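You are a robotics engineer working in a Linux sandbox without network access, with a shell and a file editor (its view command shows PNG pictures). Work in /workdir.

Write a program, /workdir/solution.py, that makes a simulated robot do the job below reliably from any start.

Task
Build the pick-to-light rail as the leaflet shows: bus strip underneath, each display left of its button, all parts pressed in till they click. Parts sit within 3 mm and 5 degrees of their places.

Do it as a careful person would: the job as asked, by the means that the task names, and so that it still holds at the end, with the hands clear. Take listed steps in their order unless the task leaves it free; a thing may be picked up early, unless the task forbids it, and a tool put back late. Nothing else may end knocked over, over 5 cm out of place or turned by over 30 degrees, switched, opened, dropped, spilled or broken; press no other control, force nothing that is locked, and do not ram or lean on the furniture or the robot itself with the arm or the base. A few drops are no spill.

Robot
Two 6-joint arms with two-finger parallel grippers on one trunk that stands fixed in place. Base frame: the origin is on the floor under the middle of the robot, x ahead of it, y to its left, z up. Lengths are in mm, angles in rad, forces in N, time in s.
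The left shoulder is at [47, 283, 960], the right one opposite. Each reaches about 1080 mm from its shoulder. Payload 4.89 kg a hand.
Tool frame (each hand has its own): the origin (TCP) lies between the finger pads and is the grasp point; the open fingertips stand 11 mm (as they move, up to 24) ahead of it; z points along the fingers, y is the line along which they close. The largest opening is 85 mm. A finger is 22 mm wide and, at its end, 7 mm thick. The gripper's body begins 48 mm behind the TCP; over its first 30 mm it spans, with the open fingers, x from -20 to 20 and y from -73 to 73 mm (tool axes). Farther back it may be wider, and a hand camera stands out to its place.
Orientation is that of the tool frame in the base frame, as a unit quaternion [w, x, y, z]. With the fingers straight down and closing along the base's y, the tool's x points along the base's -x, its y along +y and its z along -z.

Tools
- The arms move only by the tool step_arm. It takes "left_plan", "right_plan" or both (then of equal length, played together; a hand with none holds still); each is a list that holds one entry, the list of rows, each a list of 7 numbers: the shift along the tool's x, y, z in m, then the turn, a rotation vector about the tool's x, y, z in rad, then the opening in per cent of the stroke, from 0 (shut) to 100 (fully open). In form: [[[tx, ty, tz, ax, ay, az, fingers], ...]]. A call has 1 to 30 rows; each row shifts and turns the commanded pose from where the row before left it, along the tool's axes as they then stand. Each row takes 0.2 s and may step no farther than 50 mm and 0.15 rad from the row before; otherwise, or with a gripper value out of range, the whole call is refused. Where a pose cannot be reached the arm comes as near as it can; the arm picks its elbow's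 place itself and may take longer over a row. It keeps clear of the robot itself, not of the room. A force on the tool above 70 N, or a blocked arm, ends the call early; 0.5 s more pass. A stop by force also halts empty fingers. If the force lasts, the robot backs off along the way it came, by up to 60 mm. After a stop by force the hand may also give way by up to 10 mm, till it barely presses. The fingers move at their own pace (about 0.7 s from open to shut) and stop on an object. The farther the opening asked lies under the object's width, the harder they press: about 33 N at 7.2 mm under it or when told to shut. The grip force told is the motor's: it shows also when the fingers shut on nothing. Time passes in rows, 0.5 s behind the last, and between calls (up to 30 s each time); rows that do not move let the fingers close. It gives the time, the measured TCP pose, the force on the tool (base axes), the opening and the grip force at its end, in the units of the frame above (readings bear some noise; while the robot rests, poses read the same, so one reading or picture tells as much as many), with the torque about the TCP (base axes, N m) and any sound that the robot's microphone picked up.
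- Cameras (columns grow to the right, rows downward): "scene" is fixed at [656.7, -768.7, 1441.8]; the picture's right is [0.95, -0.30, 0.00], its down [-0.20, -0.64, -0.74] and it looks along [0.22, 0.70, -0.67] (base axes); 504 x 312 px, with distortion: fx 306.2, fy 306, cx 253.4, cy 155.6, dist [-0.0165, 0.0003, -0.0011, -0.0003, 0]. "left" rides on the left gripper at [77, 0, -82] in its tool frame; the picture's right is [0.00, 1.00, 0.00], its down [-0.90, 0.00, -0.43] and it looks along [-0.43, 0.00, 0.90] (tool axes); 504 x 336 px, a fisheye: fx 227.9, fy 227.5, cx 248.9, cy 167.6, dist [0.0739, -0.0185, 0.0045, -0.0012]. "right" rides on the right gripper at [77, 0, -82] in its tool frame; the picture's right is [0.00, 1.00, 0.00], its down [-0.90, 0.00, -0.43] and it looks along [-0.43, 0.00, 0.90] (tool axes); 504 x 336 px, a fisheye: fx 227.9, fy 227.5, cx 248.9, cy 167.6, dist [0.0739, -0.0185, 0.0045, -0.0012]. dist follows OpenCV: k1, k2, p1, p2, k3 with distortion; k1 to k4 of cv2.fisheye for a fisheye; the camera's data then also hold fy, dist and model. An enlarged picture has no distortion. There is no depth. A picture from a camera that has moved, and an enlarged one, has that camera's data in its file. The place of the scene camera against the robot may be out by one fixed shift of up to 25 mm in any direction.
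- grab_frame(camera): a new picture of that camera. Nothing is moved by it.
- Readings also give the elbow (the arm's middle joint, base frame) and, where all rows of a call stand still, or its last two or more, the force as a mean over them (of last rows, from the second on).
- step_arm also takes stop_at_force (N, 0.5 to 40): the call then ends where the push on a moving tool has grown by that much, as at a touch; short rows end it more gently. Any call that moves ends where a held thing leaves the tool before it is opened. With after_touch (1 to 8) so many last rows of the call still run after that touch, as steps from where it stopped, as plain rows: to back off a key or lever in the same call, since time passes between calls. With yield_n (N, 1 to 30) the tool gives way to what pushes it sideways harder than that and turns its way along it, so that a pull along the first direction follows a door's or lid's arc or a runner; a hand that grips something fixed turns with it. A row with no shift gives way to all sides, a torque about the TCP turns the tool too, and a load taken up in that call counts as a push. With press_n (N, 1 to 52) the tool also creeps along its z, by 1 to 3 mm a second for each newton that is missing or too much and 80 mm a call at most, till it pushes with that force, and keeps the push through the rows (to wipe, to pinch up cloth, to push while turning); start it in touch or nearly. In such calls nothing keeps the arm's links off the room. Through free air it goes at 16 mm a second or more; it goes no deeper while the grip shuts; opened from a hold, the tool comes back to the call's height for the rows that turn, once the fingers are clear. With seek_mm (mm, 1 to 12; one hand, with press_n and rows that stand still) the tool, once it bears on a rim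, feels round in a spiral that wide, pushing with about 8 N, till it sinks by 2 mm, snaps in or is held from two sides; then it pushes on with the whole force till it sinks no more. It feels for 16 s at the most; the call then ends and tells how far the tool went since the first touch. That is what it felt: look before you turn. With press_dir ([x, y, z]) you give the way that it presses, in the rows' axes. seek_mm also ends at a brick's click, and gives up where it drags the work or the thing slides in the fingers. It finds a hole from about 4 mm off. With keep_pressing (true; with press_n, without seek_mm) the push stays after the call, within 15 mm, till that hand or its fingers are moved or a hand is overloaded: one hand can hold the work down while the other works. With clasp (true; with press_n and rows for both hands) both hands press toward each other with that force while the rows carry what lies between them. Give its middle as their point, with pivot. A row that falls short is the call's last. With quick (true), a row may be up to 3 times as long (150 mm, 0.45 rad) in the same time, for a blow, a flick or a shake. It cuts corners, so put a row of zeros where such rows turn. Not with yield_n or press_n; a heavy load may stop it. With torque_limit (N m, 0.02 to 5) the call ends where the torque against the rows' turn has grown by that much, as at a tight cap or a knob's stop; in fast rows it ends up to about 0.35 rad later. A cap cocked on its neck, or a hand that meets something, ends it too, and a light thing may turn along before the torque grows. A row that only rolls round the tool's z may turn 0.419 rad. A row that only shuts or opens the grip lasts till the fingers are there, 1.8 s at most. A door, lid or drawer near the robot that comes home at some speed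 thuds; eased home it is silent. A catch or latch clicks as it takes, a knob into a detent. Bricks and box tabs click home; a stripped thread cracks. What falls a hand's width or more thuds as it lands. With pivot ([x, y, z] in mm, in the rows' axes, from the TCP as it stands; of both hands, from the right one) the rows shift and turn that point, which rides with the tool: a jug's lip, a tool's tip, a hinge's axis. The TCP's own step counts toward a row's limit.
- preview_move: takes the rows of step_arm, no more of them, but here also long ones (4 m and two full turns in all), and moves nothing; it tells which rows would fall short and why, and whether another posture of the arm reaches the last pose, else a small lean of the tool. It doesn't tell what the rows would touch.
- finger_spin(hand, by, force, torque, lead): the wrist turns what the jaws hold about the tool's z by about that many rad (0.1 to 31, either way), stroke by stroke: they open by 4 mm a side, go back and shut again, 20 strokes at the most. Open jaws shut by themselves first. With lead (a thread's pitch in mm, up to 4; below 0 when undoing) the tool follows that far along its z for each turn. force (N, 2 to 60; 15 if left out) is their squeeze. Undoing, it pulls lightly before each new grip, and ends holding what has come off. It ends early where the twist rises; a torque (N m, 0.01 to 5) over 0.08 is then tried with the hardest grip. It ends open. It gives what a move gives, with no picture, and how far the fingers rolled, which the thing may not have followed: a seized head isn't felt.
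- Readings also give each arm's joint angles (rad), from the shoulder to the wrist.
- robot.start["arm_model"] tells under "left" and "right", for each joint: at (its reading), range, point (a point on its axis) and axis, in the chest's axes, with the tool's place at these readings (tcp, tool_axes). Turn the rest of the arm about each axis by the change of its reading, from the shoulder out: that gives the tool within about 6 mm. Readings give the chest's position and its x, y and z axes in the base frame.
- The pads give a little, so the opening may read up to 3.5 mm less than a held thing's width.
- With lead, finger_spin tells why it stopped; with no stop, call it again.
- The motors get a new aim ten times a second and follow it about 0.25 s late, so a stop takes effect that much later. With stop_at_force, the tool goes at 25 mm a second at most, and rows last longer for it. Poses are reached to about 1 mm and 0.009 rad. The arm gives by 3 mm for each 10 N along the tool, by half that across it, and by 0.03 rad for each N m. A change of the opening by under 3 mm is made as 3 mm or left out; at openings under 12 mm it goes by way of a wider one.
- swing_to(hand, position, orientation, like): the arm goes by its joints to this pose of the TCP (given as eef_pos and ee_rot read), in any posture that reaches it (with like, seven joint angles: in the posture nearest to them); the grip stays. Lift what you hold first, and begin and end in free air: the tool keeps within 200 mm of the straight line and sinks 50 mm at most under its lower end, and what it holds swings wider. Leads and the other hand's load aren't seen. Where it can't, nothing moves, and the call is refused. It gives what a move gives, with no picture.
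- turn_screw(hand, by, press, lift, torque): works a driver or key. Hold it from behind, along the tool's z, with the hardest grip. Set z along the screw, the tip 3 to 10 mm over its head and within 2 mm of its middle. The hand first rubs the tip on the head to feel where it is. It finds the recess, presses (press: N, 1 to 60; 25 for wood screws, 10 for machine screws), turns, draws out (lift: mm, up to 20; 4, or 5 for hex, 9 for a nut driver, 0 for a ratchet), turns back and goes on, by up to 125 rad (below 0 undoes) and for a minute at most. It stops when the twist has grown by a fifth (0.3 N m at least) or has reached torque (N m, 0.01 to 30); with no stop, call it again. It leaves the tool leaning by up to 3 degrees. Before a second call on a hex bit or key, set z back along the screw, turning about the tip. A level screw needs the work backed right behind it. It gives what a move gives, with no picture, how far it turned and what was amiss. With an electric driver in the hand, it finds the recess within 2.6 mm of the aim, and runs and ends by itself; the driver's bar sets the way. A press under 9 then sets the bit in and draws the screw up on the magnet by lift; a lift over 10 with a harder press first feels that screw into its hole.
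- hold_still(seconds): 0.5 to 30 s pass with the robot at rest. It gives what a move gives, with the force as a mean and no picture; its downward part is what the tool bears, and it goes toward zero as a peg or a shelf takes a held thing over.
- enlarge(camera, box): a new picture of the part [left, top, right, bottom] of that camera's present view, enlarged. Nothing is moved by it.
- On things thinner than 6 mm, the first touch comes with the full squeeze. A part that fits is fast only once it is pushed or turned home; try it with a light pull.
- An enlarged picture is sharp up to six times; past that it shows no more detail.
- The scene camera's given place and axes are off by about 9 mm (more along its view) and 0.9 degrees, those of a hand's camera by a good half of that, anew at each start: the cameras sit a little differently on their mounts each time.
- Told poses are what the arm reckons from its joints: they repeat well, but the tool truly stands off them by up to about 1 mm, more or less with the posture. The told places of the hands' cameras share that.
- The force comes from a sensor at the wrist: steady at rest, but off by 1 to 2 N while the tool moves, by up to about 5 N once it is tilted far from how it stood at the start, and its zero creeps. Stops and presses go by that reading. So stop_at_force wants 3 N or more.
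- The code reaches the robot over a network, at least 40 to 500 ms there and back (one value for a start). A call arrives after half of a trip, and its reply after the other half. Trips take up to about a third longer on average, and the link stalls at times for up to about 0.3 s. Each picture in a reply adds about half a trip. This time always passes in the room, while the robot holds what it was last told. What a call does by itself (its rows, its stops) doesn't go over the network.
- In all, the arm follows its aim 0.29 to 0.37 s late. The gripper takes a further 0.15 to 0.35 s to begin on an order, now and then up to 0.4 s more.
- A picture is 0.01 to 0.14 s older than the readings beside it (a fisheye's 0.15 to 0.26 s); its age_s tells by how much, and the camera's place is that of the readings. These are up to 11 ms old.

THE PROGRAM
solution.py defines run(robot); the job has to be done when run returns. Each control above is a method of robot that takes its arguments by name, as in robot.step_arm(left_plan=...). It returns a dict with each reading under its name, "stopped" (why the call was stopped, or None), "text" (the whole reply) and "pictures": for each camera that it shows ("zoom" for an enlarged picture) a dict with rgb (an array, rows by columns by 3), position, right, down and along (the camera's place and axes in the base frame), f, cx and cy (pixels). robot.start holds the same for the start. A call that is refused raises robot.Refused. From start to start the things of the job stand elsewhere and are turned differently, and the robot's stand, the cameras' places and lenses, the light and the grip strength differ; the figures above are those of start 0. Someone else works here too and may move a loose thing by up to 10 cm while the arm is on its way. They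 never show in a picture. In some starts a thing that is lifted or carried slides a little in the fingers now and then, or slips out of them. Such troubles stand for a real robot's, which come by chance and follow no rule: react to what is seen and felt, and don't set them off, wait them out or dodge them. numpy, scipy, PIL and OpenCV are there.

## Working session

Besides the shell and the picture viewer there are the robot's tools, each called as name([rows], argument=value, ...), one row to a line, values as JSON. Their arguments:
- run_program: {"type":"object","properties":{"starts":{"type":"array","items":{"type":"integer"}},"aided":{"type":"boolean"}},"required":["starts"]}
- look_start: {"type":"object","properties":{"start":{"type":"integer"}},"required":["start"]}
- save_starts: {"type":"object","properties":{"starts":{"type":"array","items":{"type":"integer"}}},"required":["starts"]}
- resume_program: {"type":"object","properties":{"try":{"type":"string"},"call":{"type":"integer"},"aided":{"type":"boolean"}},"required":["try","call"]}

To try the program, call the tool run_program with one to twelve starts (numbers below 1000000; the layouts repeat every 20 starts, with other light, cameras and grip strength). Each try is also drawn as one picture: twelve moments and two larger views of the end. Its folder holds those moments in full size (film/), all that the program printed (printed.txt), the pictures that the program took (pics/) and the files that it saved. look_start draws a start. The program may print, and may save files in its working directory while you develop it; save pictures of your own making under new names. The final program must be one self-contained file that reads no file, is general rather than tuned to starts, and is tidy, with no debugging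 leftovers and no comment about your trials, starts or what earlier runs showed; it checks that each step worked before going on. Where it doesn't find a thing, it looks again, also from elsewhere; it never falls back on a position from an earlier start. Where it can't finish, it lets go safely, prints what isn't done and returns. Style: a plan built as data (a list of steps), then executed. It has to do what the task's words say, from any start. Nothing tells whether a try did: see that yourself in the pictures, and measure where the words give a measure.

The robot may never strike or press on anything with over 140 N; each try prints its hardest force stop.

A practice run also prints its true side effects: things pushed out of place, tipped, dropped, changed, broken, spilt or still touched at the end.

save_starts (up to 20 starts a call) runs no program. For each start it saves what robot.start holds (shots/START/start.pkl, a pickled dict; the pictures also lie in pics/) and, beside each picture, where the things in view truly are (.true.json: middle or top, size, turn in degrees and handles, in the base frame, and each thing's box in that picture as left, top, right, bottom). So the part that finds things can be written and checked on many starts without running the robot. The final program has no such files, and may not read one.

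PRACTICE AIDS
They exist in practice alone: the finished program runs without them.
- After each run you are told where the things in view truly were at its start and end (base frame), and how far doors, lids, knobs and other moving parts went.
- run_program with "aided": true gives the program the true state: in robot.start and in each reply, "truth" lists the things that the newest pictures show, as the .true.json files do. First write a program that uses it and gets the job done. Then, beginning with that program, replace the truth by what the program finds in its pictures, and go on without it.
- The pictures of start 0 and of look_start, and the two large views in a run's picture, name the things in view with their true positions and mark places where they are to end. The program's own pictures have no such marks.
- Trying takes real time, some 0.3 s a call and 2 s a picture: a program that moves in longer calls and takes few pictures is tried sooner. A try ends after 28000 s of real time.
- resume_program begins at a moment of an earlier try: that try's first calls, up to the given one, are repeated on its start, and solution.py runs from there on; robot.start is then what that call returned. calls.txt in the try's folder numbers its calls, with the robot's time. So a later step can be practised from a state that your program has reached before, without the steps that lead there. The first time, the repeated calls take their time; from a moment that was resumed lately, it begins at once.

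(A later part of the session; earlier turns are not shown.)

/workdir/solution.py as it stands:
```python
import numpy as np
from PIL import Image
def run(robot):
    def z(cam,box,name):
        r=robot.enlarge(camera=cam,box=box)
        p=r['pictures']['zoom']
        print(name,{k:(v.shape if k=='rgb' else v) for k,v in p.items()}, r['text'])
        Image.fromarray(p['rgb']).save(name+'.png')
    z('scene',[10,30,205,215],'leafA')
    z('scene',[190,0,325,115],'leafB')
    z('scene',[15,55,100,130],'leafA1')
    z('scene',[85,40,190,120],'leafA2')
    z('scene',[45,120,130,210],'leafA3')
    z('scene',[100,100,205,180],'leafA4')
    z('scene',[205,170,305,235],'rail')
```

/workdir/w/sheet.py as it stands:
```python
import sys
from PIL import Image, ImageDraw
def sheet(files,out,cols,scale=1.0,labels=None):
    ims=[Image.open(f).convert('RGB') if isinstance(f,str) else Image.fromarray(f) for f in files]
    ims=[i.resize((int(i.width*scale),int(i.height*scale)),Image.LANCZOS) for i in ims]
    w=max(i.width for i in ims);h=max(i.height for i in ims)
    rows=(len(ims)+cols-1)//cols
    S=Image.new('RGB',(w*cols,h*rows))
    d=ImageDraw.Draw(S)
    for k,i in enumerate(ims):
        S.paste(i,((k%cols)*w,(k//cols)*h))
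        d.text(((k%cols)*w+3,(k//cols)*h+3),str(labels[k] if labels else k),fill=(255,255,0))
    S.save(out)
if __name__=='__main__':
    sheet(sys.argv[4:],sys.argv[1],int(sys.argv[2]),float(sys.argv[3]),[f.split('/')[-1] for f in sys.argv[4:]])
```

run_program(starts=[19], aided=true)

```text
start 19: the program ran to its end; ended at 4 s after 7 calls; force stops 0; side effects: none; picture: runs/003_start19/film.png
truly, at the start (base frame, mm): light rail channel middle [813.0, 50.0, 749.0], turned -90.0 degrees; bus strip middle [724.0, 129.0, 754.0], turned 81.0 degrees; rail end cap middle [647.0, -182.0, 748.0], turned 26.0 degrees; long display module middle [827.0, -337.0, 751.0], turned 39.0 degrees; narrow blank cover middle [915.0, 92.0, 749.0], turned 68.0 degrees; short display module middle [889.0, 508.0, 751.0], turned 45.0 degrees; wide blank cover middle [924.0, -367.0, 749.0], turned -44.0 degrees; button module middle [893.0, -33.0, 751.0], turned -74.0 degrees; narrow blank cover middle [970.0, -68.0, 749.0], turned 67.0 degrees; short display module middle [945.0, -228.0, 751.0], turned -153.0 degrees; wide blank cover middle [787.0, 421.0, 749.0], turned -150.0 degrees; button module middle [927.0, 350.0, 751.0], turned -135.0 degrees; bay lamp middle [619.0, 179.0, 757.0], turned -119.0 degrees; rail end cap middle [988.0, 168.0, 748.0], turned 118.0 degrees
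truly, at the end (base frame, mm): light rail channel middle [813.0, 50.0, 749.0], turned -90.0 degrees; bus strip middle [724.0, 129.0, 754.0], turned 81.0 degrees; rail end cap middle [647.0, -182.0, 748.0], turned 26.0 degrees; long display module middle [827.0, -337.0, 751.0], turned 39.0 degrees; narrow blank cover middle [915.0, 92.0, 749.0], turned 68.0 degrees; short display module middle [889.0, 508.0, 751.0], turned 45.0 degrees; wide blank cover middle [924.0, -367.0, 749.0], turned -44.0 degrees; button module middle [893.0, -33.0, 751.0], turned -74.0 degrees; narrow blank cover middle [970.0, -68.0, 749.0], turned 67.0 degrees; short display module middle [945.0, -228.0, 751.0], turned -153.0 degrees; wide blank cover middle [787.0, 421.0, 749.0], turned -150.0 degrees; button module middle [927.0, 350.0, 751.0], turned -135.0 degrees; bay lamp middle [619.0, 179.0, 757.0], turned -119.0 degrees; rail end cap middle [988.0, 168.0, 748.0], turned 118.0 degrees
leafA {'position': array([ 340.9,  659. , 1439.1]), 'right': array([-0.686 , -0.7276,  0.    ]), 'down': array([-0.4514,  0.4256, -0.7843]), 'along': array([ 0.5707, -0.538 , -0.6204]), 'f': 664.3, 'cx': 431.6, 'cy': 211.8, 'age_s': 0.044, 'rgb': (313, 504, 3)} 1.68 times; it has an f, cx and cy of its own
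leafB {'position': array([ 340.9,  659. , 1439.1]), 'right': array([-0.686 , -0.7276,  0.    ]), 'down': array([-0.4514,  0.4256, -0.7843]), 'along': array([ 0.5707, -0.538 , -0.6204]), 'f': 1074.1, 'cx': 240.7, 'cy': 422.7, 'age_s': 0.033, 'rgb': (313, 504, 3)} 2.71 times; it has an f, cx and cy of its own
leafA1 {'position': array([ 340.9,  659. , 1439.1]), 'right': array([-0.686 , -0.7276,  0.    ]), 'down': array([-0.4514,  0.4256, -0.7843]), 'along': array([ 0.5707, -0.538 , -0.6204]), 'f': 1639.6, 'cx': 1065.6, 'cy': 418.4, 'age_s': 0.043, 'rgb': (313, 504, 3)} 4.14 times; it has an f, cx and cy of its own
leafA2 {'position': array([ 340.9,  659. , 1439.1]), 'right': array([-0.686 , -0.7276,  0.    ]), 'down': array([-0.4514,  0.4256, -0.7843]), 'along': array([ 0.5707, -0.538 , -0.6204]), 'f': 1541.4, 'cx': 704.0, 'cy': 451.0, 'age_s': 0.053, 'rgb': (313, 504, 3)} 3.89 times; it has an f, cx and cy of its own
leafA3 {'position': array([ 340.9,  659. , 1439.1]), 'right': array([-0.686 , -0.7276,  0.    ]), 'down': array([-0.4514,  0.4256, -0.7843]), 'along': array([ 0.5707, -0.538 , -0.6204]), 'f': 1368.1, 'cx': 826.9, 'cy': 123.1, 'age_s': 0.052, 'rgb': (313, 504, 3)} 3.45 times; it has an f, cx and cy of its own
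leafA4 {'position': array([ 340.9,  659. , 1439.1]), 'right': array([-0.686 , -0.7276,  0.    ]), 'down': array([-0.4514,  0.4256, -0.7843]), 'along': array([ 0.5707, -0.538 , -0.6204]), 'f': 1544.6, 'cx': 646.0, 'cy': 216.9, 'age_s': 0.049, 'rgb': (313, 504, 3)} 3.90 times; it has an f, cx and cy of its own
rail {'position': array([ 340.9,  659. , 1439.1]), 'right': array([-0.686 , -0.7276,  0.    ]), 'down': array([-0.4514,  0.4256, -0.7843]), 'along': array([ 0.5707, -0.538 , -0.6204]), 'f': 1899.9, 'cx': 244.2, 'cy': -69.2, 'age_s': 0.039, 'rgb': (313, 504, 3)} 4.80 times; it has an f, cx and cy of its own
```

```bash
cd /workdir; ls -R runs/003_start19; cat runs/003_start19/calls.txt; cd runs/003_start19; python3 ../../w/sheet.py ../../w/a.png 2 1.5 $(find . -name 'leaf*.png' | sort) $(find . -name rail.png)
```

```text
runs/003_start19:
calls.txt
film
film.png
leafA.png
leafA1.png
leafA2.png
leafA3.png
leafA4.png
leafB.png
pics
printed.txt
rail.png
solution.py

runs/003_start19/film:
00_0s.png
01_0s.png
02_0s.png
03_0s.png
04_0s.png
05_0s.png
06_4s.png
07_4s.png
08_4s.png
09_4s.png
10_4s.png
11_4s.png

runs/003_start19/pics:
000_left.json
000_left.png
000_right.json
000_right.png
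000_scene.json
000_scene.png
001_zoom.json
001_zoom.png
002_zoom.json
002_zoom.png
003_zoom.json
003_zoom.png
004_zoom.json
004_zoom.png
005_zoom.json
005_zoom.png
006_zoom.json
006_zoom.png
007_zoom.json
007_zoom.png
1 0.2 s enlarge
2 0.8 s enlarge
3 1.4 s enlarge
4 2.0 s enlarge
5 2.6 s enlarge
6 3.2 s enlarge
7 3.8 s enlarge
```

View /workdir/w/a.png

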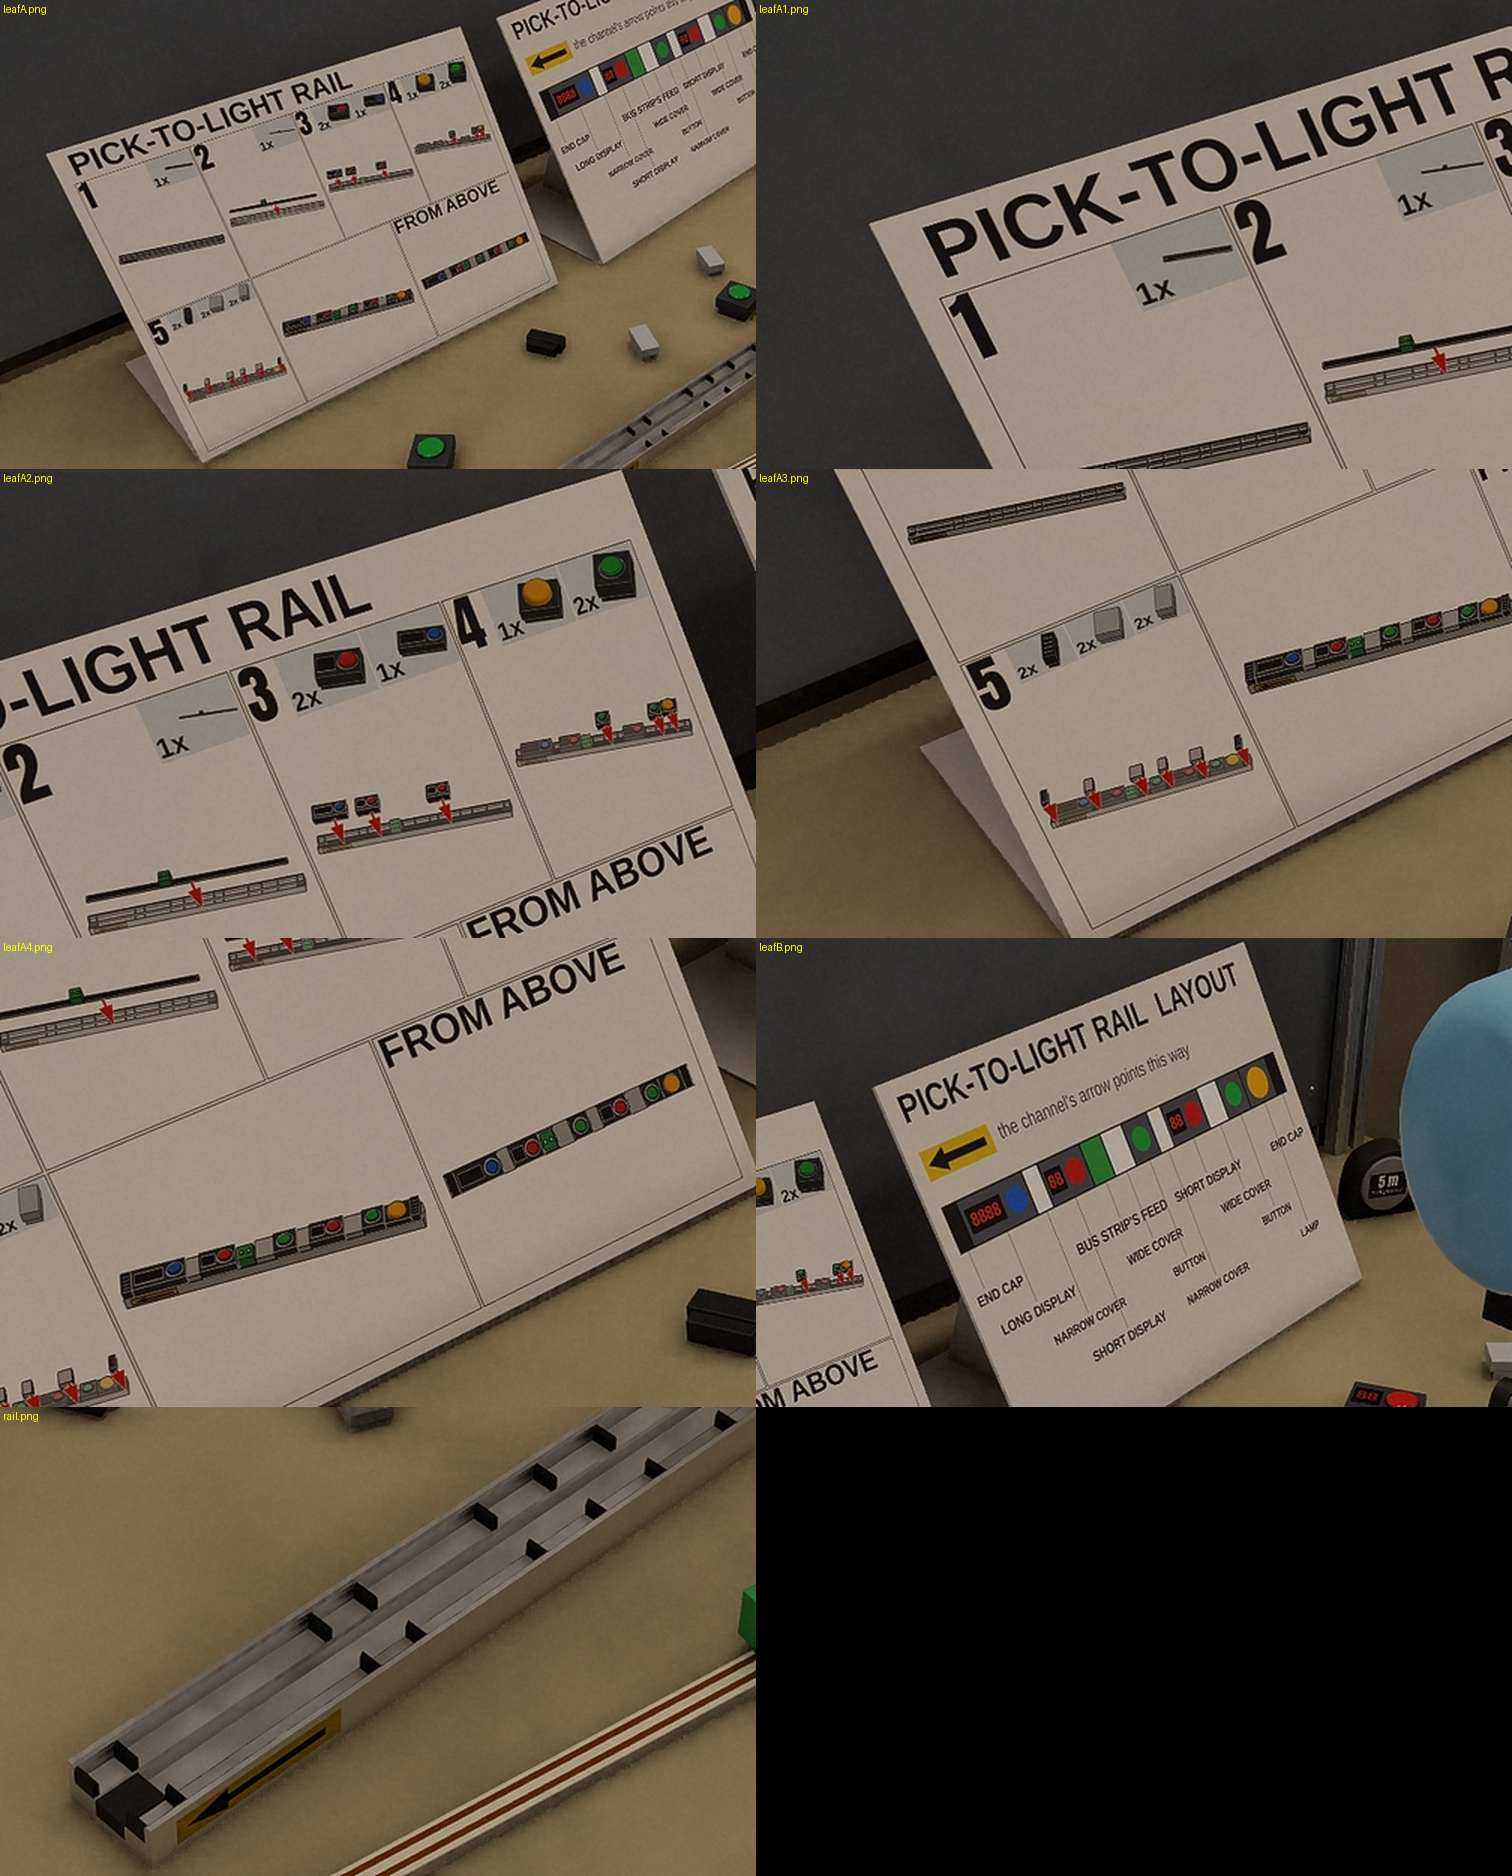

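View /workdir/runs/003_start19/film.png

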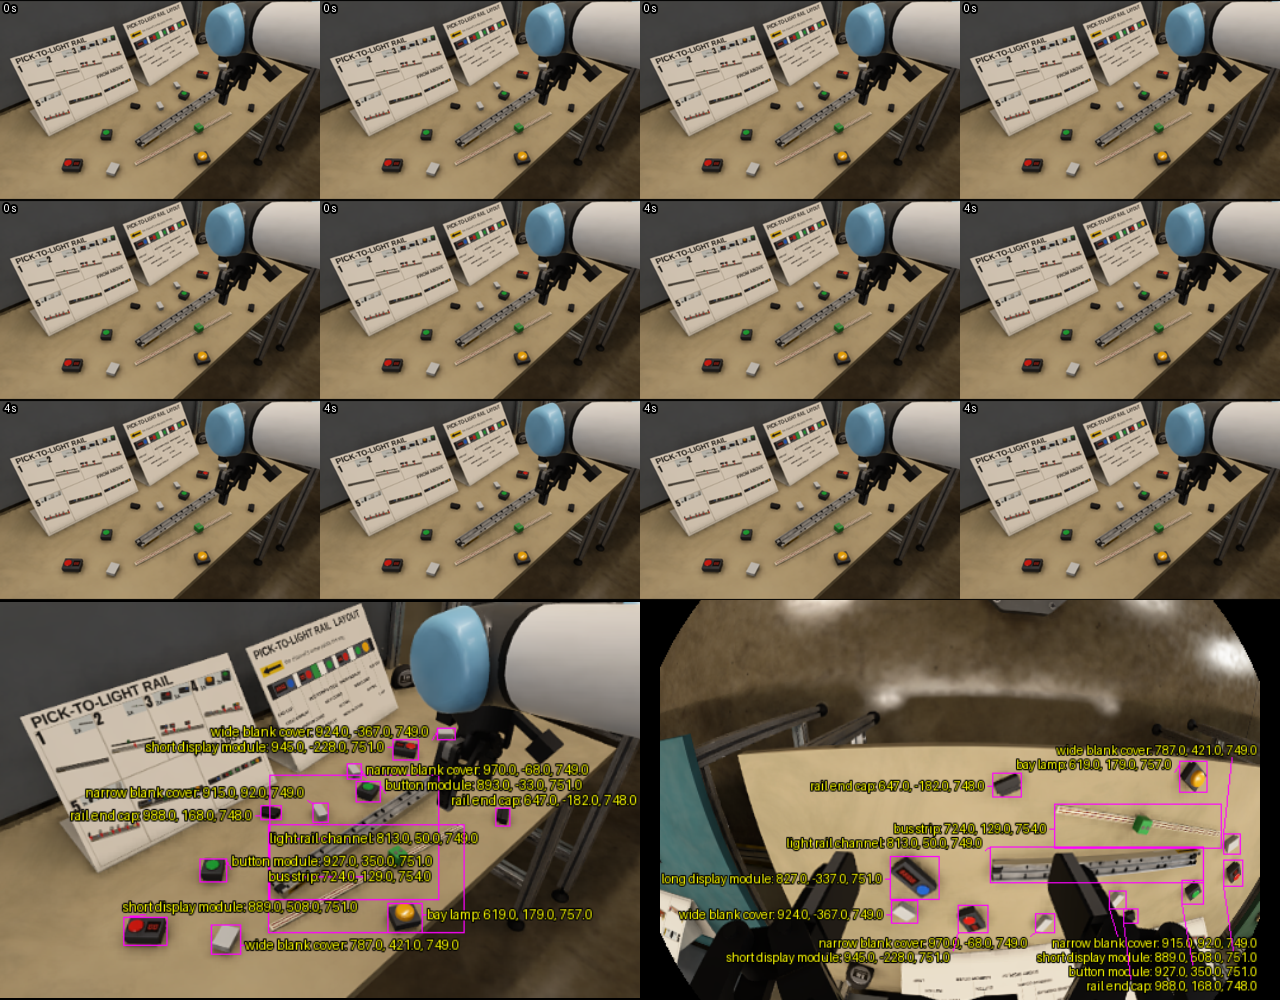

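```bash
cd /workdir; cat > w/lib0.py <<'E'
import numpy as np, cv2, pickle
from PIL import Image
from scipy.spatial.transform import Rotation as Rot
def quat_R(q): return Rot.from_quat([q[1],q[2],q[3],q[0]]).as_matrix()
R0=np.diag([-1.,1.,-1.])
def down(yaw=0,pitch=0):
    return Rot.from_euler('z',yaw,degrees=True).as_matrix()@R0@Rot.from_euler('y',pitch,degrees=True).as_matrix()
class Arm:
    def __init__(s,robot,side):
        s.robot=robot; s.side=side; s.grip=100.; s.take(robot.start)
    def take(s,r):
        s.r=r
        if s.side+'_eef_pos' in r:
            s.p=np.array(r[s.side+'_eef_pos']); s.R=quat_R(r[s.side+'_ee_rot']); s.f=np.array(r[s.side+'_force']); s.open=r[s.side+'_opening']
    def rows(s,way,step=45,turn=0.14):
        p,R=s.p,s.R; out=[]
        for (q,Q) in way:
            q=np.array(q,float); Q=R if Q is None else Q
            rv=Rot.from_matrix(R.T@Q).as_rotvec()
            n=int(max(1,np.ceil(np.linalg.norm(q-p)/step),np.ceil(np.linalg.norm(rv)/turn)))
            d=(q-p)/n; dR=Rot.from_rotvec(rv/n).as_matrix()
            for i in range(n):
                out.append([*map(float,R.T@d/1000),*map(float,rv/n),s.grip]); R=R@dR
            p=q
        return out
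    def play(s,rows,**kw):
        for i in range(0,len(rows),30):
            r=s.robot.step_arm(**{s.side+'_plan':[rows[i:i+30]]},**kw); s.take(r)
        return r
    def go(s,p,R=None,step=45,**kw):
        return s.play(s.rows([(p,R)],step),**kw)
    def set(s,mm):
        s.grip=float(np.clip(mm/85*100,0,100)); return s.play([[0,0,0,0,0,0,s.grip]])
def project(pic,P):
    P=np.atleast_2d(P)-pic['position']; x,y,z=P@pic['right'],P@pic['down'],P@pic['along']
    if pic.get('model')=='fisheye':
        r=np.hypot(x,y)+1e-9; t=np.arctan2(r,z); k=pic['dist']
        td=t*(1+k[0]*t**2+k[1]*t**4+k[2]*t**6+k[3]*t**8)
        return np.c_[pic['cx']+pic['f']*td*x/r,pic['cy']+pic['fy']*td*y/r]
    return np.c_[pic['cx']+pic['f']*x/z,pic['cy']+pic['f']*y/z]
CAMP=np.array([77.,0,-82]); CAMA=np.array([-0.4305,0,0.9026])
def campic(arm):
    pic=dict(arm.robot.start['pictures'][arm.side])
    pic.update(position=arm.p+arm.R@CAMP,right=arm.R[:,1],along=arm.R@CAMA,down=arm.R@np.array([-0.9026,0,-0.4305]))
    return pic
def zoom(arm,P,k,name):
    u,v=project(campic(arm),np.array(P,float))[0]
    w,h=252/k,168/k
    r=arm.robot.enlarge(camera=arm.side,box=[int(round(u-w)),int(round(v-h)),int(round(u+w)),int(round(v+h))])
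    p=r['pictures']['zoom']
    pickle.dump(dict(pic=p,p=arm.p,R=arm.R,truth=r.get('truth'),text=r['text']),open(name+'.pkl','wb'))
    Image.fromarray(p['rgb']).save(name+'.png')
    return r
def things(t,name):
    if isinstance(t,dict): t=t['things']
    return [a for a in t if name in a['name']]
E
cat > w/e1.py <<'E'
def run(robot):
    T=robot.start['truth']; print(type(T), str(T)[:300])
    L=Arm(robot,'left'); Rr=Arm(robot,'right')
    r=Rr.go([500,-450,1080])
    print(r['text'], r.keys(), r['pictures'].keys())
    ch=things(T,'channel')[0]['centre']
    # camera straight down, above the channel
    R=down(0,25.5)
    print(R@CAMA)
    for i,y in enumerate([200,100,0,-100,-200]):
        c=np.array([ch[0],ch[1]+y,758+200.])
        r=L.go(c-R@CAMP,R)
        print(np.round(L.p-(c-R@CAMP),2))
        q=zoom(L,[ch[0],ch[1]+y,750],3.5,f'ch{i}')
        if i==0: print(q['text'],{k:v for k,v in q['pictures']['zoom'].items() if k!='rgb'})
    for i,t in enumerate(things(T,'')):
        P=np.array(t['centre'])
        if P[1]<-100 or 'channel' in t['name']: continue
        R=down(0,0)
        L.go([P[0]-70,P[1],870],R)
        zoom(L,P,4.5 if 'bus' not in t['name'] else 2,f'p{i}')
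E
cat w/lib0.py w/e1.py > solution.py
```

```text
(no output)
```

run_program(starts=[19], aided=true)

```text
start 19: the program crashed; ended at 11 s after 9 calls; force stops 0; side effects: none; picture: runs/004_start19/film.png
truly, at the start (base frame, mm): light rail channel middle [813.0, 50.0, 749.0], turned -90.0 degrees; bus strip middle [724.0, 129.0, 754.0], turned 81.0 degrees; rail end cap middle [647.0, -182.0, 748.0], turned 26.0 degrees; long display module middle [827.0, -337.0, 751.0], turned 39.0 degrees; narrow blank cover middle [915.0, 92.0, 749.0], turned 68.0 degrees; short display module middle [889.0, 508.0, 751.0], turned 45.0 degrees; wide blank cover middle [924.0, -367.0, 749.0], turned -44.0 degrees; button module middle [893.0, -33.0, 751.0], turned -74.0 degrees; narrow blank cover middle [970.0, -68.0, 749.0], turned 67.0 degrees; short display module middle [945.0, -228.0, 751.0], turned -153.0 degrees; wide blank cover middle [787.0, 421.0, 749.0], turned -150.0 degrees; button module middle [927.0, 350.0, 751.0], turned -135.0 degrees; bay lamp middle [619.0, 179.0, 757.0], turned -119.0 degrees; rail end cap middle [988.0, 168.0, 748.0], turned 118.0 degrees
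truly, at the end (base frame, mm): light rail channel middle [813.0, 50.0, 749.0], turned -90.0 degrees; bus strip middle [724.0, 129.0, 754.0], turned 81.0 degrees; rail end cap middle [647.0, -182.0, 748.0], turned 26.0 degrees; long display module middle [827.0, -337.0, 751.0], turned 39.0 degrees; narrow blank cover middle [915.0, 92.0, 749.0], turned 68.0 degrees; short display module middle [889.0, 508.0, 751.0], turned 45.0 degrees; wide blank cover middle [924.0, -367.0, 749.0], turned -44.0 degrees; button module middle [893.0, -33.0, 751.0], turned -74.0 degrees; narrow blank cover middle [970.0, -68.0, 749.0], turned 67.0 degrees; short display module middle [945.0, -228.0, 751.0], turned -153.0 degrees; wide blank cover middle [787.0, 421.0, 749.0], turned -150.0 degrees; button module middle [927.0, 350.0, 751.0], turned -135.0 degrees; bay lamp middle [619.0, 179.0, 757.0], turned -119.0 degrees; rail end cap middle [988.0, 168.0, 748.0], turned 118.0 degrees; leaflet middle [1165.0, 294.0, 873.0], turned -91.0 degrees
s strip', 'centre': [724.0, 129.0, 754.0], 'size': [455.0, 28.0, 28.0], 'yaw': 81.0, 'tilt': 0, 'foot_top_z': [740.0, 768.0]}, {'name': 'ra
clock: 1.8
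left_eef_pos: [580.0, 147.5, 1030.2]
left_ee_rot: [0.0, 0.001, 1.0, -0.001]
left_force: [-0.6, -0.1, 0.3]
left_ft_torque: [0.03, -0.08, 0.0]
left_opening: 85.3
left_finger_force: 0.3
left_joint angles: [0.251, 0.22, 0.0, 1.614, 1.836, 1.569, 0.251]
left_elbow: [147.8, 390.0, 1375.0]
right_eef_pos: [499.3, -449.5, 1080.1]
right_ee_rot: [0.001, 0.0, 1.0, 0.004]
right_force: [0.2, 0.2, 0.3]
right_ft_torque: [-0.02, 0.05, 0.0]
right_opening: 85.3
right_finger_force: 0.0
right_joint angles: [-0.38, -0.162, 0.0, 1.88, 1.716, 1.564, -0.38]
right_elbow: [-0.8, -388.1, 1379.1]
right joints allow a turn about the tool's z of: [3.316, -2.618]
chest position: [-0.2, -0.2, 960.1]
chest axes: [[1.0, -0.0001, 0.0001], [0.0001, 1.0, 0.0], [-0.0001, 0.0, 1.0]] dict_keys(['stopped', 'text', 'clock', 'left_eef_pos', 'left_ee_rot', 'left_force', 'left_ft_torque', 'left_opening', 'left_finger_force', 'left_joint angles', 'left_elbow', 'right_eef_pos', 'right_ee_rot', 'right_force', 'right_ft_torque', 'right_opening', 'right_finger_force', 'right_joint angles', 'right_elbow', "right joints allow a turn about the tool's z of", 'chest position', 'chest axes', 'truth', 'pictures']) dict_keys([])
[-1.63510666e-05  0.00000000e+00 -1.00000850e+00]
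[-3.2   0.5   0.46]
3.36 times; it has an f, cx and cy of its own {'position': array([808.6, 249.8, 958. ]), 'right': array([ 0.0026,  1.    , -0.0026]), 'down': array([ 1.    , -0.0025,  0.0079]), 'along': array([ 0.0079, -0.0026, -1.    ]), 'f': 766.8, 'cx': 251.4, 'cy': 243.2, 'age_s': 0.17}
[-4.6  89.1   1.16]
[-5.600e+00  1.783e+02 -4.000e-02]
[-7.300e+00  2.685e+02 -1.400e-01]
Traceback (most recent call last):
  File "solution.py", line 70, in run
    q=zoom(L,[ch[0],ch[1]+y,750],3.5,f'ch{i}')
  File "solution.py", line 49, in zoom
    r=arm.robot.enlarge(camera=arm.side,box=[int(round(u-w)),int(round(v-h)),int(round(u+w)),int(round(v+h))])
Refused: -41 is not a number from 0 to 504
```

```bash
cd /workdir; cat runs/004_start19/calls.txt; cat > w/e1.py <<'E'
def short(r,side):
    return ' | '.join(l for l in r['text'].split('\n') if not l.startswith(('chest','right_' if side=='left' else 'left_')))+f" STOP={r['stopped']}"
def run(robot):
    T=robot.start['truth']
    L=Arm(robot,'left'); Rr=Arm(robot,'right')
    r=Rr.go([500,-450,1080])
    ch=things(T,'channel')[0]['centre']
    R=down(0,25.5)
    for i,y in enumerate([200,100]):
        c=np.array([ch[0],ch[1]+y,758+200.])
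        rows=L.rows([(c-R@CAMP,R)])
        print(c-R@CAMP,np.round(rows,4))
        print(robot.preview_move(left_plan=[rows])['text'])
        r=L.play(rows)
        print(short(r,'left'))
E
cat w/lib0.py w/e1.py > solution.py
```

```text
1 1.8 s step_arm
2 4.6 s step_arm
3 5.0 s enlarge
4 6.4 s step_arm
5 6.8 s enlarge
6 8.2 s step_arm
7 8.5 s enlarge
8 10.0 s step_arm
```

run_program(starts=[19])

```text
start 19: the program crashed; ended at 0 s after 0 calls; force stops 0; side effects: none; picture: runs/005_start19/film.png
truly, at the start (base frame, mm): light rail channel middle [813.0, 50.0, 749.0], turned -90.0 degrees; bus strip middle [724.0, 129.0, 754.0], turned 81.0 degrees; rail end cap middle [647.0, -182.0, 748.0], turned 26.0 degrees; long display module middle [827.0, -337.0, 751.0], turned 39.0 degrees; narrow blank cover middle [915.0, 92.0, 749.0], turned 68.0 degrees; short display module middle [889.0, 508.0, 751.0], turned 45.0 degrees; wide blank cover middle [924.0, -367.0, 749.0], turned -44.0 degrees; button module middle [893.0, -33.0, 751.0], turned -74.0 degrees; narrow blank cover middle [970.0, -68.0, 749.0], turned 67.0 degrees; short display module middle [945.0, -228.0, 751.0], turned -153.0 degrees; wide blank cover middle [787.0, 421.0, 749.0], turned -150.0 degrees; button module middle [927.0, 350.0, 751.0], turned -135.0 degrees; bay lamp middle [619.0, 179.0, 757.0], turned -119.0 degrees; rail end cap middle [988.0, 168.0, 748.0], turned 118.0 degrees
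truly, at the end (base frame, mm): light rail channel middle [813.0, 50.0, 749.0], turned -90.0 degrees; bus strip middle [724.0, 129.0, 754.0], turned 81.0 degrees; rail end cap middle [647.0, -182.0, 748.0], turned 26.0 degrees; long display module middle [827.0, -337.0, 751.0], turned 39.0 degrees; narrow blank cover middle [915.0, 92.0, 749.0], turned 68.0 degrees; short display module middle [889.0, 508.0, 751.0], turned 45.0 degrees; wide blank cover middle [924.0, -367.0, 749.0], turned -44.0 degrees; button module middle [893.0, -33.0, 751.0], turned -74.0 degrees; narrow blank cover middle [970.0, -68.0, 749.0], turned 67.0 degrees; short display module middle [945.0, -228.0, 751.0], turned -153.0 degrees; wide blank cover middle [787.0, 421.0, 749.0], turned -150.0 degrees; button module middle [927.0, 350.0, 751.0], turned -135.0 degrees; bay lamp middle [619.0, 179.0, 757.0], turned -119.0 degrees; rail end cap middle [988.0, 168.0, 748.0], turned 118.0 degrees
Traceback (most recent call last):
  File "solution.py", line 60, in run
    T=robot.start['truth']
      ~~~~~~~~~~~^^^^^^^^^
KeyError: 'truth'
```

View /workdir/runs/004_start19/film.png

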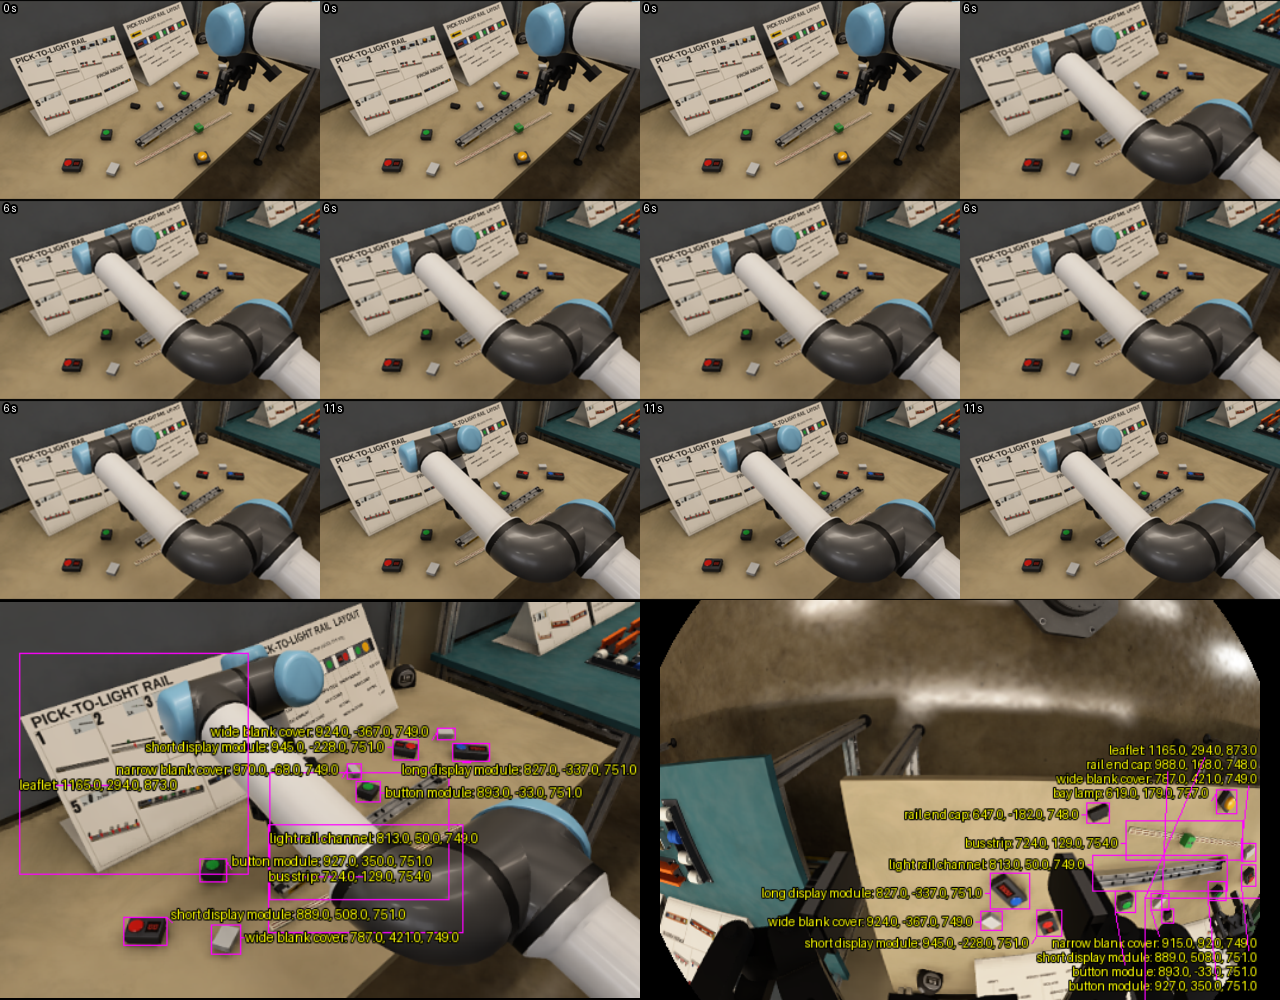

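```bash
cd /workdir; cat > w/truth.py <<'E'
import json,pickle
def layout(s):
    T={}
    for c in ['scene','left','right']:
        for t in json.load(open(f'/workdir/shots/{s}/pics/000_{c}.true.json'))['things']:
            T[(t['name'],tuple(t['centre']))]=t
    return list(T.values())
def start(s): return pickle.load(open(f'/workdir/shots/{s}/start.pkl','rb'))
E
cd w; python3 - <<'E'
from truth import *
import numpy as np
for s in range(20):
    L=layout(s); out=[]
    for t in L:
        x,y,_=t['centre']; d=np.hypot(x-60,abs(y)-420)
        if d>900: out.append((int(d),t['name'][:8],t['yaw']))
    print(s,len(L),sorted(out,reverse=True))
m=start(0)['arm_model']
for side in m:
    P=np.array(m[side]['point']);print(np.round(np.linalg.norm(np.diff(np.r_[P,[m[side]['tcp']]],axis=0),axis=1),1))
E
```

```text
0 14 [(1047, 'button m', -144.0), (952, 'narrow b', -71.0), (925, 'wide bla', -3.0), (908, 'rail end', 86.0), (908, 'long dis', -132.0)]
1 14 [(928, 'rail end', -17.0), (901, 'rail end', 139.0)]
2 14 [(955, 'rail end', 159.0), (938, 'rail end', -72.0)]
3 14 [(944, 'wide bla', -15.0), (935, 'rail end', -179.0), (903, 'short di', 124.0)]
4 14 [(928, 'bay lamp', -168.0), (909, 'short di', -158.0)]
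5 14 [(1059, 'narrow b', 107.0), (935, 'narrow b', 172.0)]
6 14 [(968, 'rail end', -141.0), (938, 'wide bla', 116.0), (920, 'rail end', 117.0), (908, 'short di', -46.0), (908, 'long dis', -16.0)]
7 14 [(974, 'narrow b', -6.0), (959, 'narrow b', 79.0)]
8 14 [(987, 'wide bla', -16.0), (969, 'wide bla', 127.0), (923, 'narrow b', -77.0), (917, 'short di', -180.0)]
9 14 [(950, 'short di', 100.0), (948, 'wide bla', 160.0), (927, 'short di', 158.0), (911, 'rail end', -176.0)]
10 14 [(953, 'short di', -53.0), (914, 'rail end', 124.0)]
11 14 [(991, 'narrow b', -102.0), (988, 'button m', 171.0), (983, 'wide bla', -169.0), (978, 'rail end', 1.0), (905, 'narrow b', 97.0)]
12 14 [(968, 'narrow b', 178.0), (947, 'wide bla', 97.0), (911, 'narrow b', 80.0)]
13 14 [(972, 'rail end', 106.0), (961, 'short di', 107.0), (959, 'wide bla', 146.0), (947, 'rail end', -149.0), (911, 'wide bla', -71.0)]
14 14 [(1020, 'wide bla', -107.0), (942, 'short di', -13.0), (919, 'rail end', -57.0)]
15 14 [(944, 'wide bla', -163.0), (944, 'button m', 157.0), (930, 'short di', 41.0)]
16 14 [(975, 'button m', 131.0), (933, 'wide bla', 78.0)]
17 14 [(1007, 'button m', -24.0), (953, 'wide bla', -155.0), (934, 'narrow b', 42.0)]
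18 14 [(980, 'narrow b', 23.0), (930, 'short di', 171.0), (919, 'wide bla', -5.0), (910, 'button m', -125.0)]
19 14 [(975, 'narrow b', 67.0), (961, 'rail end', 118.0), (918, 'button m', -74.0), (915, 'narrow b', 68.0), (905, 'short di', -153.0)]
[138.    0.  444.7 392.  126.9 141.4 142.1]
[138.1   0.  444.7 392.  127.  141.4 142. ]
```

```bash
cd /workdir; cat >> w/lib0.py <<'E'
def short(r,side):
    return f"{r['clock']} p={r[side+'_eef_pos']} F={r[side+'_force']} T={r[side+'_ft_torque']} o={r[side+'_opening']} g={r[side+'_finger_force']} "+' | '.join(l for l in r['text'].split('\n') if not l.startswith(('chest','right','left','clock')))+f" STOP={r['stopped']}"
E
cat > w/e1.py <<'E'
def run(robot):
    T=robot.start['truth']
    L=Arm(robot,'left'); Rr=Arm(robot,'right')
    r=Rr.go([500,-450,1080])
    ch=things(T,'channel')[0]['centre']
    # camera straight down, standing on the far side of the hand
    R=down(160,25.5)
    L.go([700,250,950],down(160,0))
    for i,y in enumerate([200,100,0,-100,-200]):
        c=np.array([ch[0],ch[1]+y,758+200.])
        r=L.go(c-R@CAMP,R)
        print(np.round(L.p-(c-R@CAMP),2),short(r,'left'))
        q=zoom(L,[ch[0],ch[1]+y,750],3.5,f'ch{i}')
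    for i,t in enumerate(things(T,'')):
        P=np.array(t['centre'])
        if P[1]<-100 or 'channel' in t['name']: continue
        R=down(160,-10)
        c=np.array([P[0]-80,P[1]+30,930])
        r=L.go(c-R@CAMP,R)
        print(t['name'],np.round(L.p-(c-R@CAMP),2))
        try: zoom(L,P,5.5 if 'bus' not in t['name'] else 2,f'p{i}')
        except Exception as e: print(e)
E
cat w/lib0.py w/e1.py > solution.py
```

```text
(no output)
```

run_program(starts=[19], aided=true)

```text
start 19: the program ran to its end; ended at 44 s after 30 calls; force stops 0; side effects: none; picture: runs/006_start19/film.png
truly, at the start (base frame, mm): light rail channel middle [813.0, 50.0, 749.0], turned -90.0 degrees; bus strip middle [724.0, 129.0, 754.0], turned 81.0 degrees; rail end cap middle [647.0, -182.0, 748.0], turned 26.0 degrees; long display module middle [827.0, -337.0, 751.0], turned 39.0 degrees; narrow blank cover middle [915.0, 92.0, 749.0], turned 68.0 degrees; short display module middle [889.0, 508.0, 751.0], turned 45.0 degrees; wide blank cover middle [924.0, -367.0, 749.0], turned -44.0 degrees; button module middle [893.0, -33.0, 751.0], turned -74.0 degrees; narrow blank cover middle [970.0, -68.0, 749.0], turned 67.0 degrees; short display module middle [945.0, -228.0, 751.0], turned -153.0 degrees; wide blank cover middle [787.0, 421.0, 749.0], turned -150.0 degrees; button module middle [927.0, 350.0, 751.0], turned -135.0 degrees; bay lamp middle [619.0, 179.0, 757.0], turned -119.0 degrees; rail end cap middle [988.0, 168.0, 748.0], turned 118.0 degrees
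truly, at the end (base frame, mm): light rail channel middle [813.0, 50.0, 749.0], turned -90.0 degrees; bus strip middle [724.0, 129.0, 754.0], turned 81.0 degrees; rail end cap middle [647.0, -182.0, 748.0], turned 26.0 degrees; long display module middle [827.0, -337.0, 751.0], turned 39.0 degrees; narrow blank cover middle [915.0, 92.0, 749.0], turned 68.0 degrees; short display module middle [889.0, 508.0, 751.0], turned 45.0 degrees; wide blank cover middle [924.0, -367.0, 749.0], turned -44.0 degrees; button module middle [893.0, -33.0, 751.0], turned -74.0 degrees; narrow blank cover middle [970.0, -68.0, 749.0], turned 67.0 degrees; short display module middle [945.0, -228.0, 751.0], turned -153.0 degrees; wide blank cover middle [787.0, 421.0, 749.0], turned -150.0 degrees; button module middle [927.0, 350.0, 751.0], turned -135.0 degrees; bay lamp middle [619.0, 179.0, 757.0], turned -119.0 degrees; rail end cap middle [988.0, 168.0, 748.0], turned 118.0 degrees; leaflet middle [1165.0, 294.0, 873.0], turned -91.0 degrees
[-0.67 -0.9   0.26] 8.5 p=[780.2, 260.8, 851.1] F=[-1.2, 0.5, -0.8] T=[-0.11, -0.26, -0.06] o=85.3 g=0.0  STOP=None
[ 0.63  0.1  -0.34] 10.7 p=[781.5, 161.8, 850.5] F=[-1.7, 1.5, -1.9] T=[-0.25, -0.37, -0.1] o=85.3 g=0.0  STOP=None
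[1.03 2.3  1.16] 13.1 p=[781.9, 64.0, 852.0] F=[-1.6, 1.1, -0.9] T=[-0.18, -0.28, -0.09] o=85.3 g=0.0  STOP=None
[  0.93 102.4    1.16] 14.8 p=[781.8, 64.1, 852.0] F=[-1.3, 0.8, -1.1] T=[-0.14, -0.25, -0.08] o=85.3 g=0.0  STOP=None
[  0.73 193.6    0.76] 16.6 p=[781.6, 55.3, 851.6] F=[-0.7, 0.9, -1.4] T=[-0.16, -0.19, -0.1] o=85.3 g=0.0  STOP=None
bus strip [-0.46 -0.91  0.38]
-175 is not a number from 0 to 336
narrow blank cover [-0.16 -0.51 -1.02]
-122 is not a number from 0 to 336
short display module [ 0.04  0.09 -0.72]
-122 is not a number from 0 to 336
button module [ 0.24 63.29  1.58]
-136 is not a number from 0 to 336
narrow blank cover [-57.26  75.79   1.08]
-194 is not a number from 0 to 336
wide blank cover [ 1.74 -0.11  0.98]
-117 is not a number from 0 to 336
button module [-0.26  0.79  0.18]
-121 is not a number from 0 to 336
bay lamp [-0.76 -0.61  0.18]
-124 is not a number from 0 to 336
rail end cap [ 0.44  0.79 -1.42]
-121 is not a number from 0 to 336
```

```bash
cd /workdir; cat >> w/lib0.py <<'E'
def ik(side,p,R):
    """joint angles (6) and the stretch shoulder..wrist"""
    s=1 if side=='left' else -1
    z=R[:,2]; w=np.asarray(p,float)-242*z-np.array([60,420*s,960.])
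    rho=np.hypot(w[0],w[1])
    az=np.arctan2(w[1],w[0])+s*np.arcsin(min(1,134/rho))
    out=np.array([np.cos(az),np.sin(az),0]); n=np.array([-out[1],out[0],0])
    a5=np.cross(z,n); a5/=np.linalg.norm(a5)
    v=w-100*a5; u,h=v@out,v[2]; d=np.hypot(u,h)
    roll=np.arctan2(-R[:,0]@np.cross(z,a5),-R[:,0]@a5)
    c=np.clip((d*d-425**2-392**2)/(2*425*392),-1,1); el=np.arccos(c)
    sh=np.arctan2(u,h)-np.arctan2(392*np.sin(el),425+392*np.cos(el))
    return dict(q1=-s*az,q2=sh,q3=el,q5=np.arccos(z@n),roll=roll,d=d,w1z=960+h)
E
cat > w/t.py <<'E'
exec(open('w/lib0.py').read())
import sys; sys.path.insert(0,'w')
from truth import *
for s in (0,3):
  d=start(s)
  for side in('left','right'):
    print({k:round(float(v),3) for k,v in ik(side,d[side+'_eef_pos'],quat_R(d[side+'_ee_rot'])).items()},d[side+'_joint angles'])
print(ik('left',[781.8,64.1,852],down(160,25.5)))
print(ik('left',[843,250,850],down(0,25.5)))
E
python3 w/t.py; cd runs/006_start19;  python3 ../../w/sheet.py ../../w/a.png 2 1.5 ch0.png ch1.png ch2.png ch3.png
```

```text
{'q1': 0.093, 'q2': 0.402, 'q3': 1.487, 'q5': 1.571, 'roll': -0.093, 'd': 601.678, 'w1z': 1228.2} [0.093, 0.401, 0.0, 1.487, 1.888, 1.571, 0.093]
{'q1': -0.185, 'q2': 0.146, 'q3': 1.704, 'q5': 1.573, 'roll': -0.185, 'd': 538.64, 'w1z': 1272.463} [-0.185, 0.147, 0.0, 1.703, 1.85, 1.573, -0.185]
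{'q1': 0.132, 'q2': 0.1, 'q3': 1.77, 'q5': 1.571, 'roll': -0.13, 'd': 517.939, 'w1z': 1267.3} [0.131, 0.099, 0.0, 1.77, 1.869, 1.571, 0.131]
{'q1': 0.139, 'q2': 0.133, 'q3': 1.589, 'q5': 1.571, 'roll': 0.139, 'd': 572.797, 'w1z': 1322.0} [0.14, 0.133, 0.0, 1.59, 1.723, 1.571, 0.14]
{'q1': np.float64(0.2819997369349849), 'q2': np.float64(0.7522177684002203), 'q3': np.float64(1.4867722327768598), 'q5': np.float64(1.599651397507134), 'roll': np.float64(-3.0810429524828042), 'd': np.float64(601.8744857474142), 'w1z': np.float64(1027.453423439845)}
{'q1': np.float64(0.04043225424420782), 'q2': np.float64(1.3843963673180988), 'q3': np.float64(0.0), 'q5': np.float64(1.5881989970935046), 'roll': np.float64(-0.03649724285512634), 'd': np.float64(817.2139967264585), 'w1z': np.float64(1111.4480785880662)}
```

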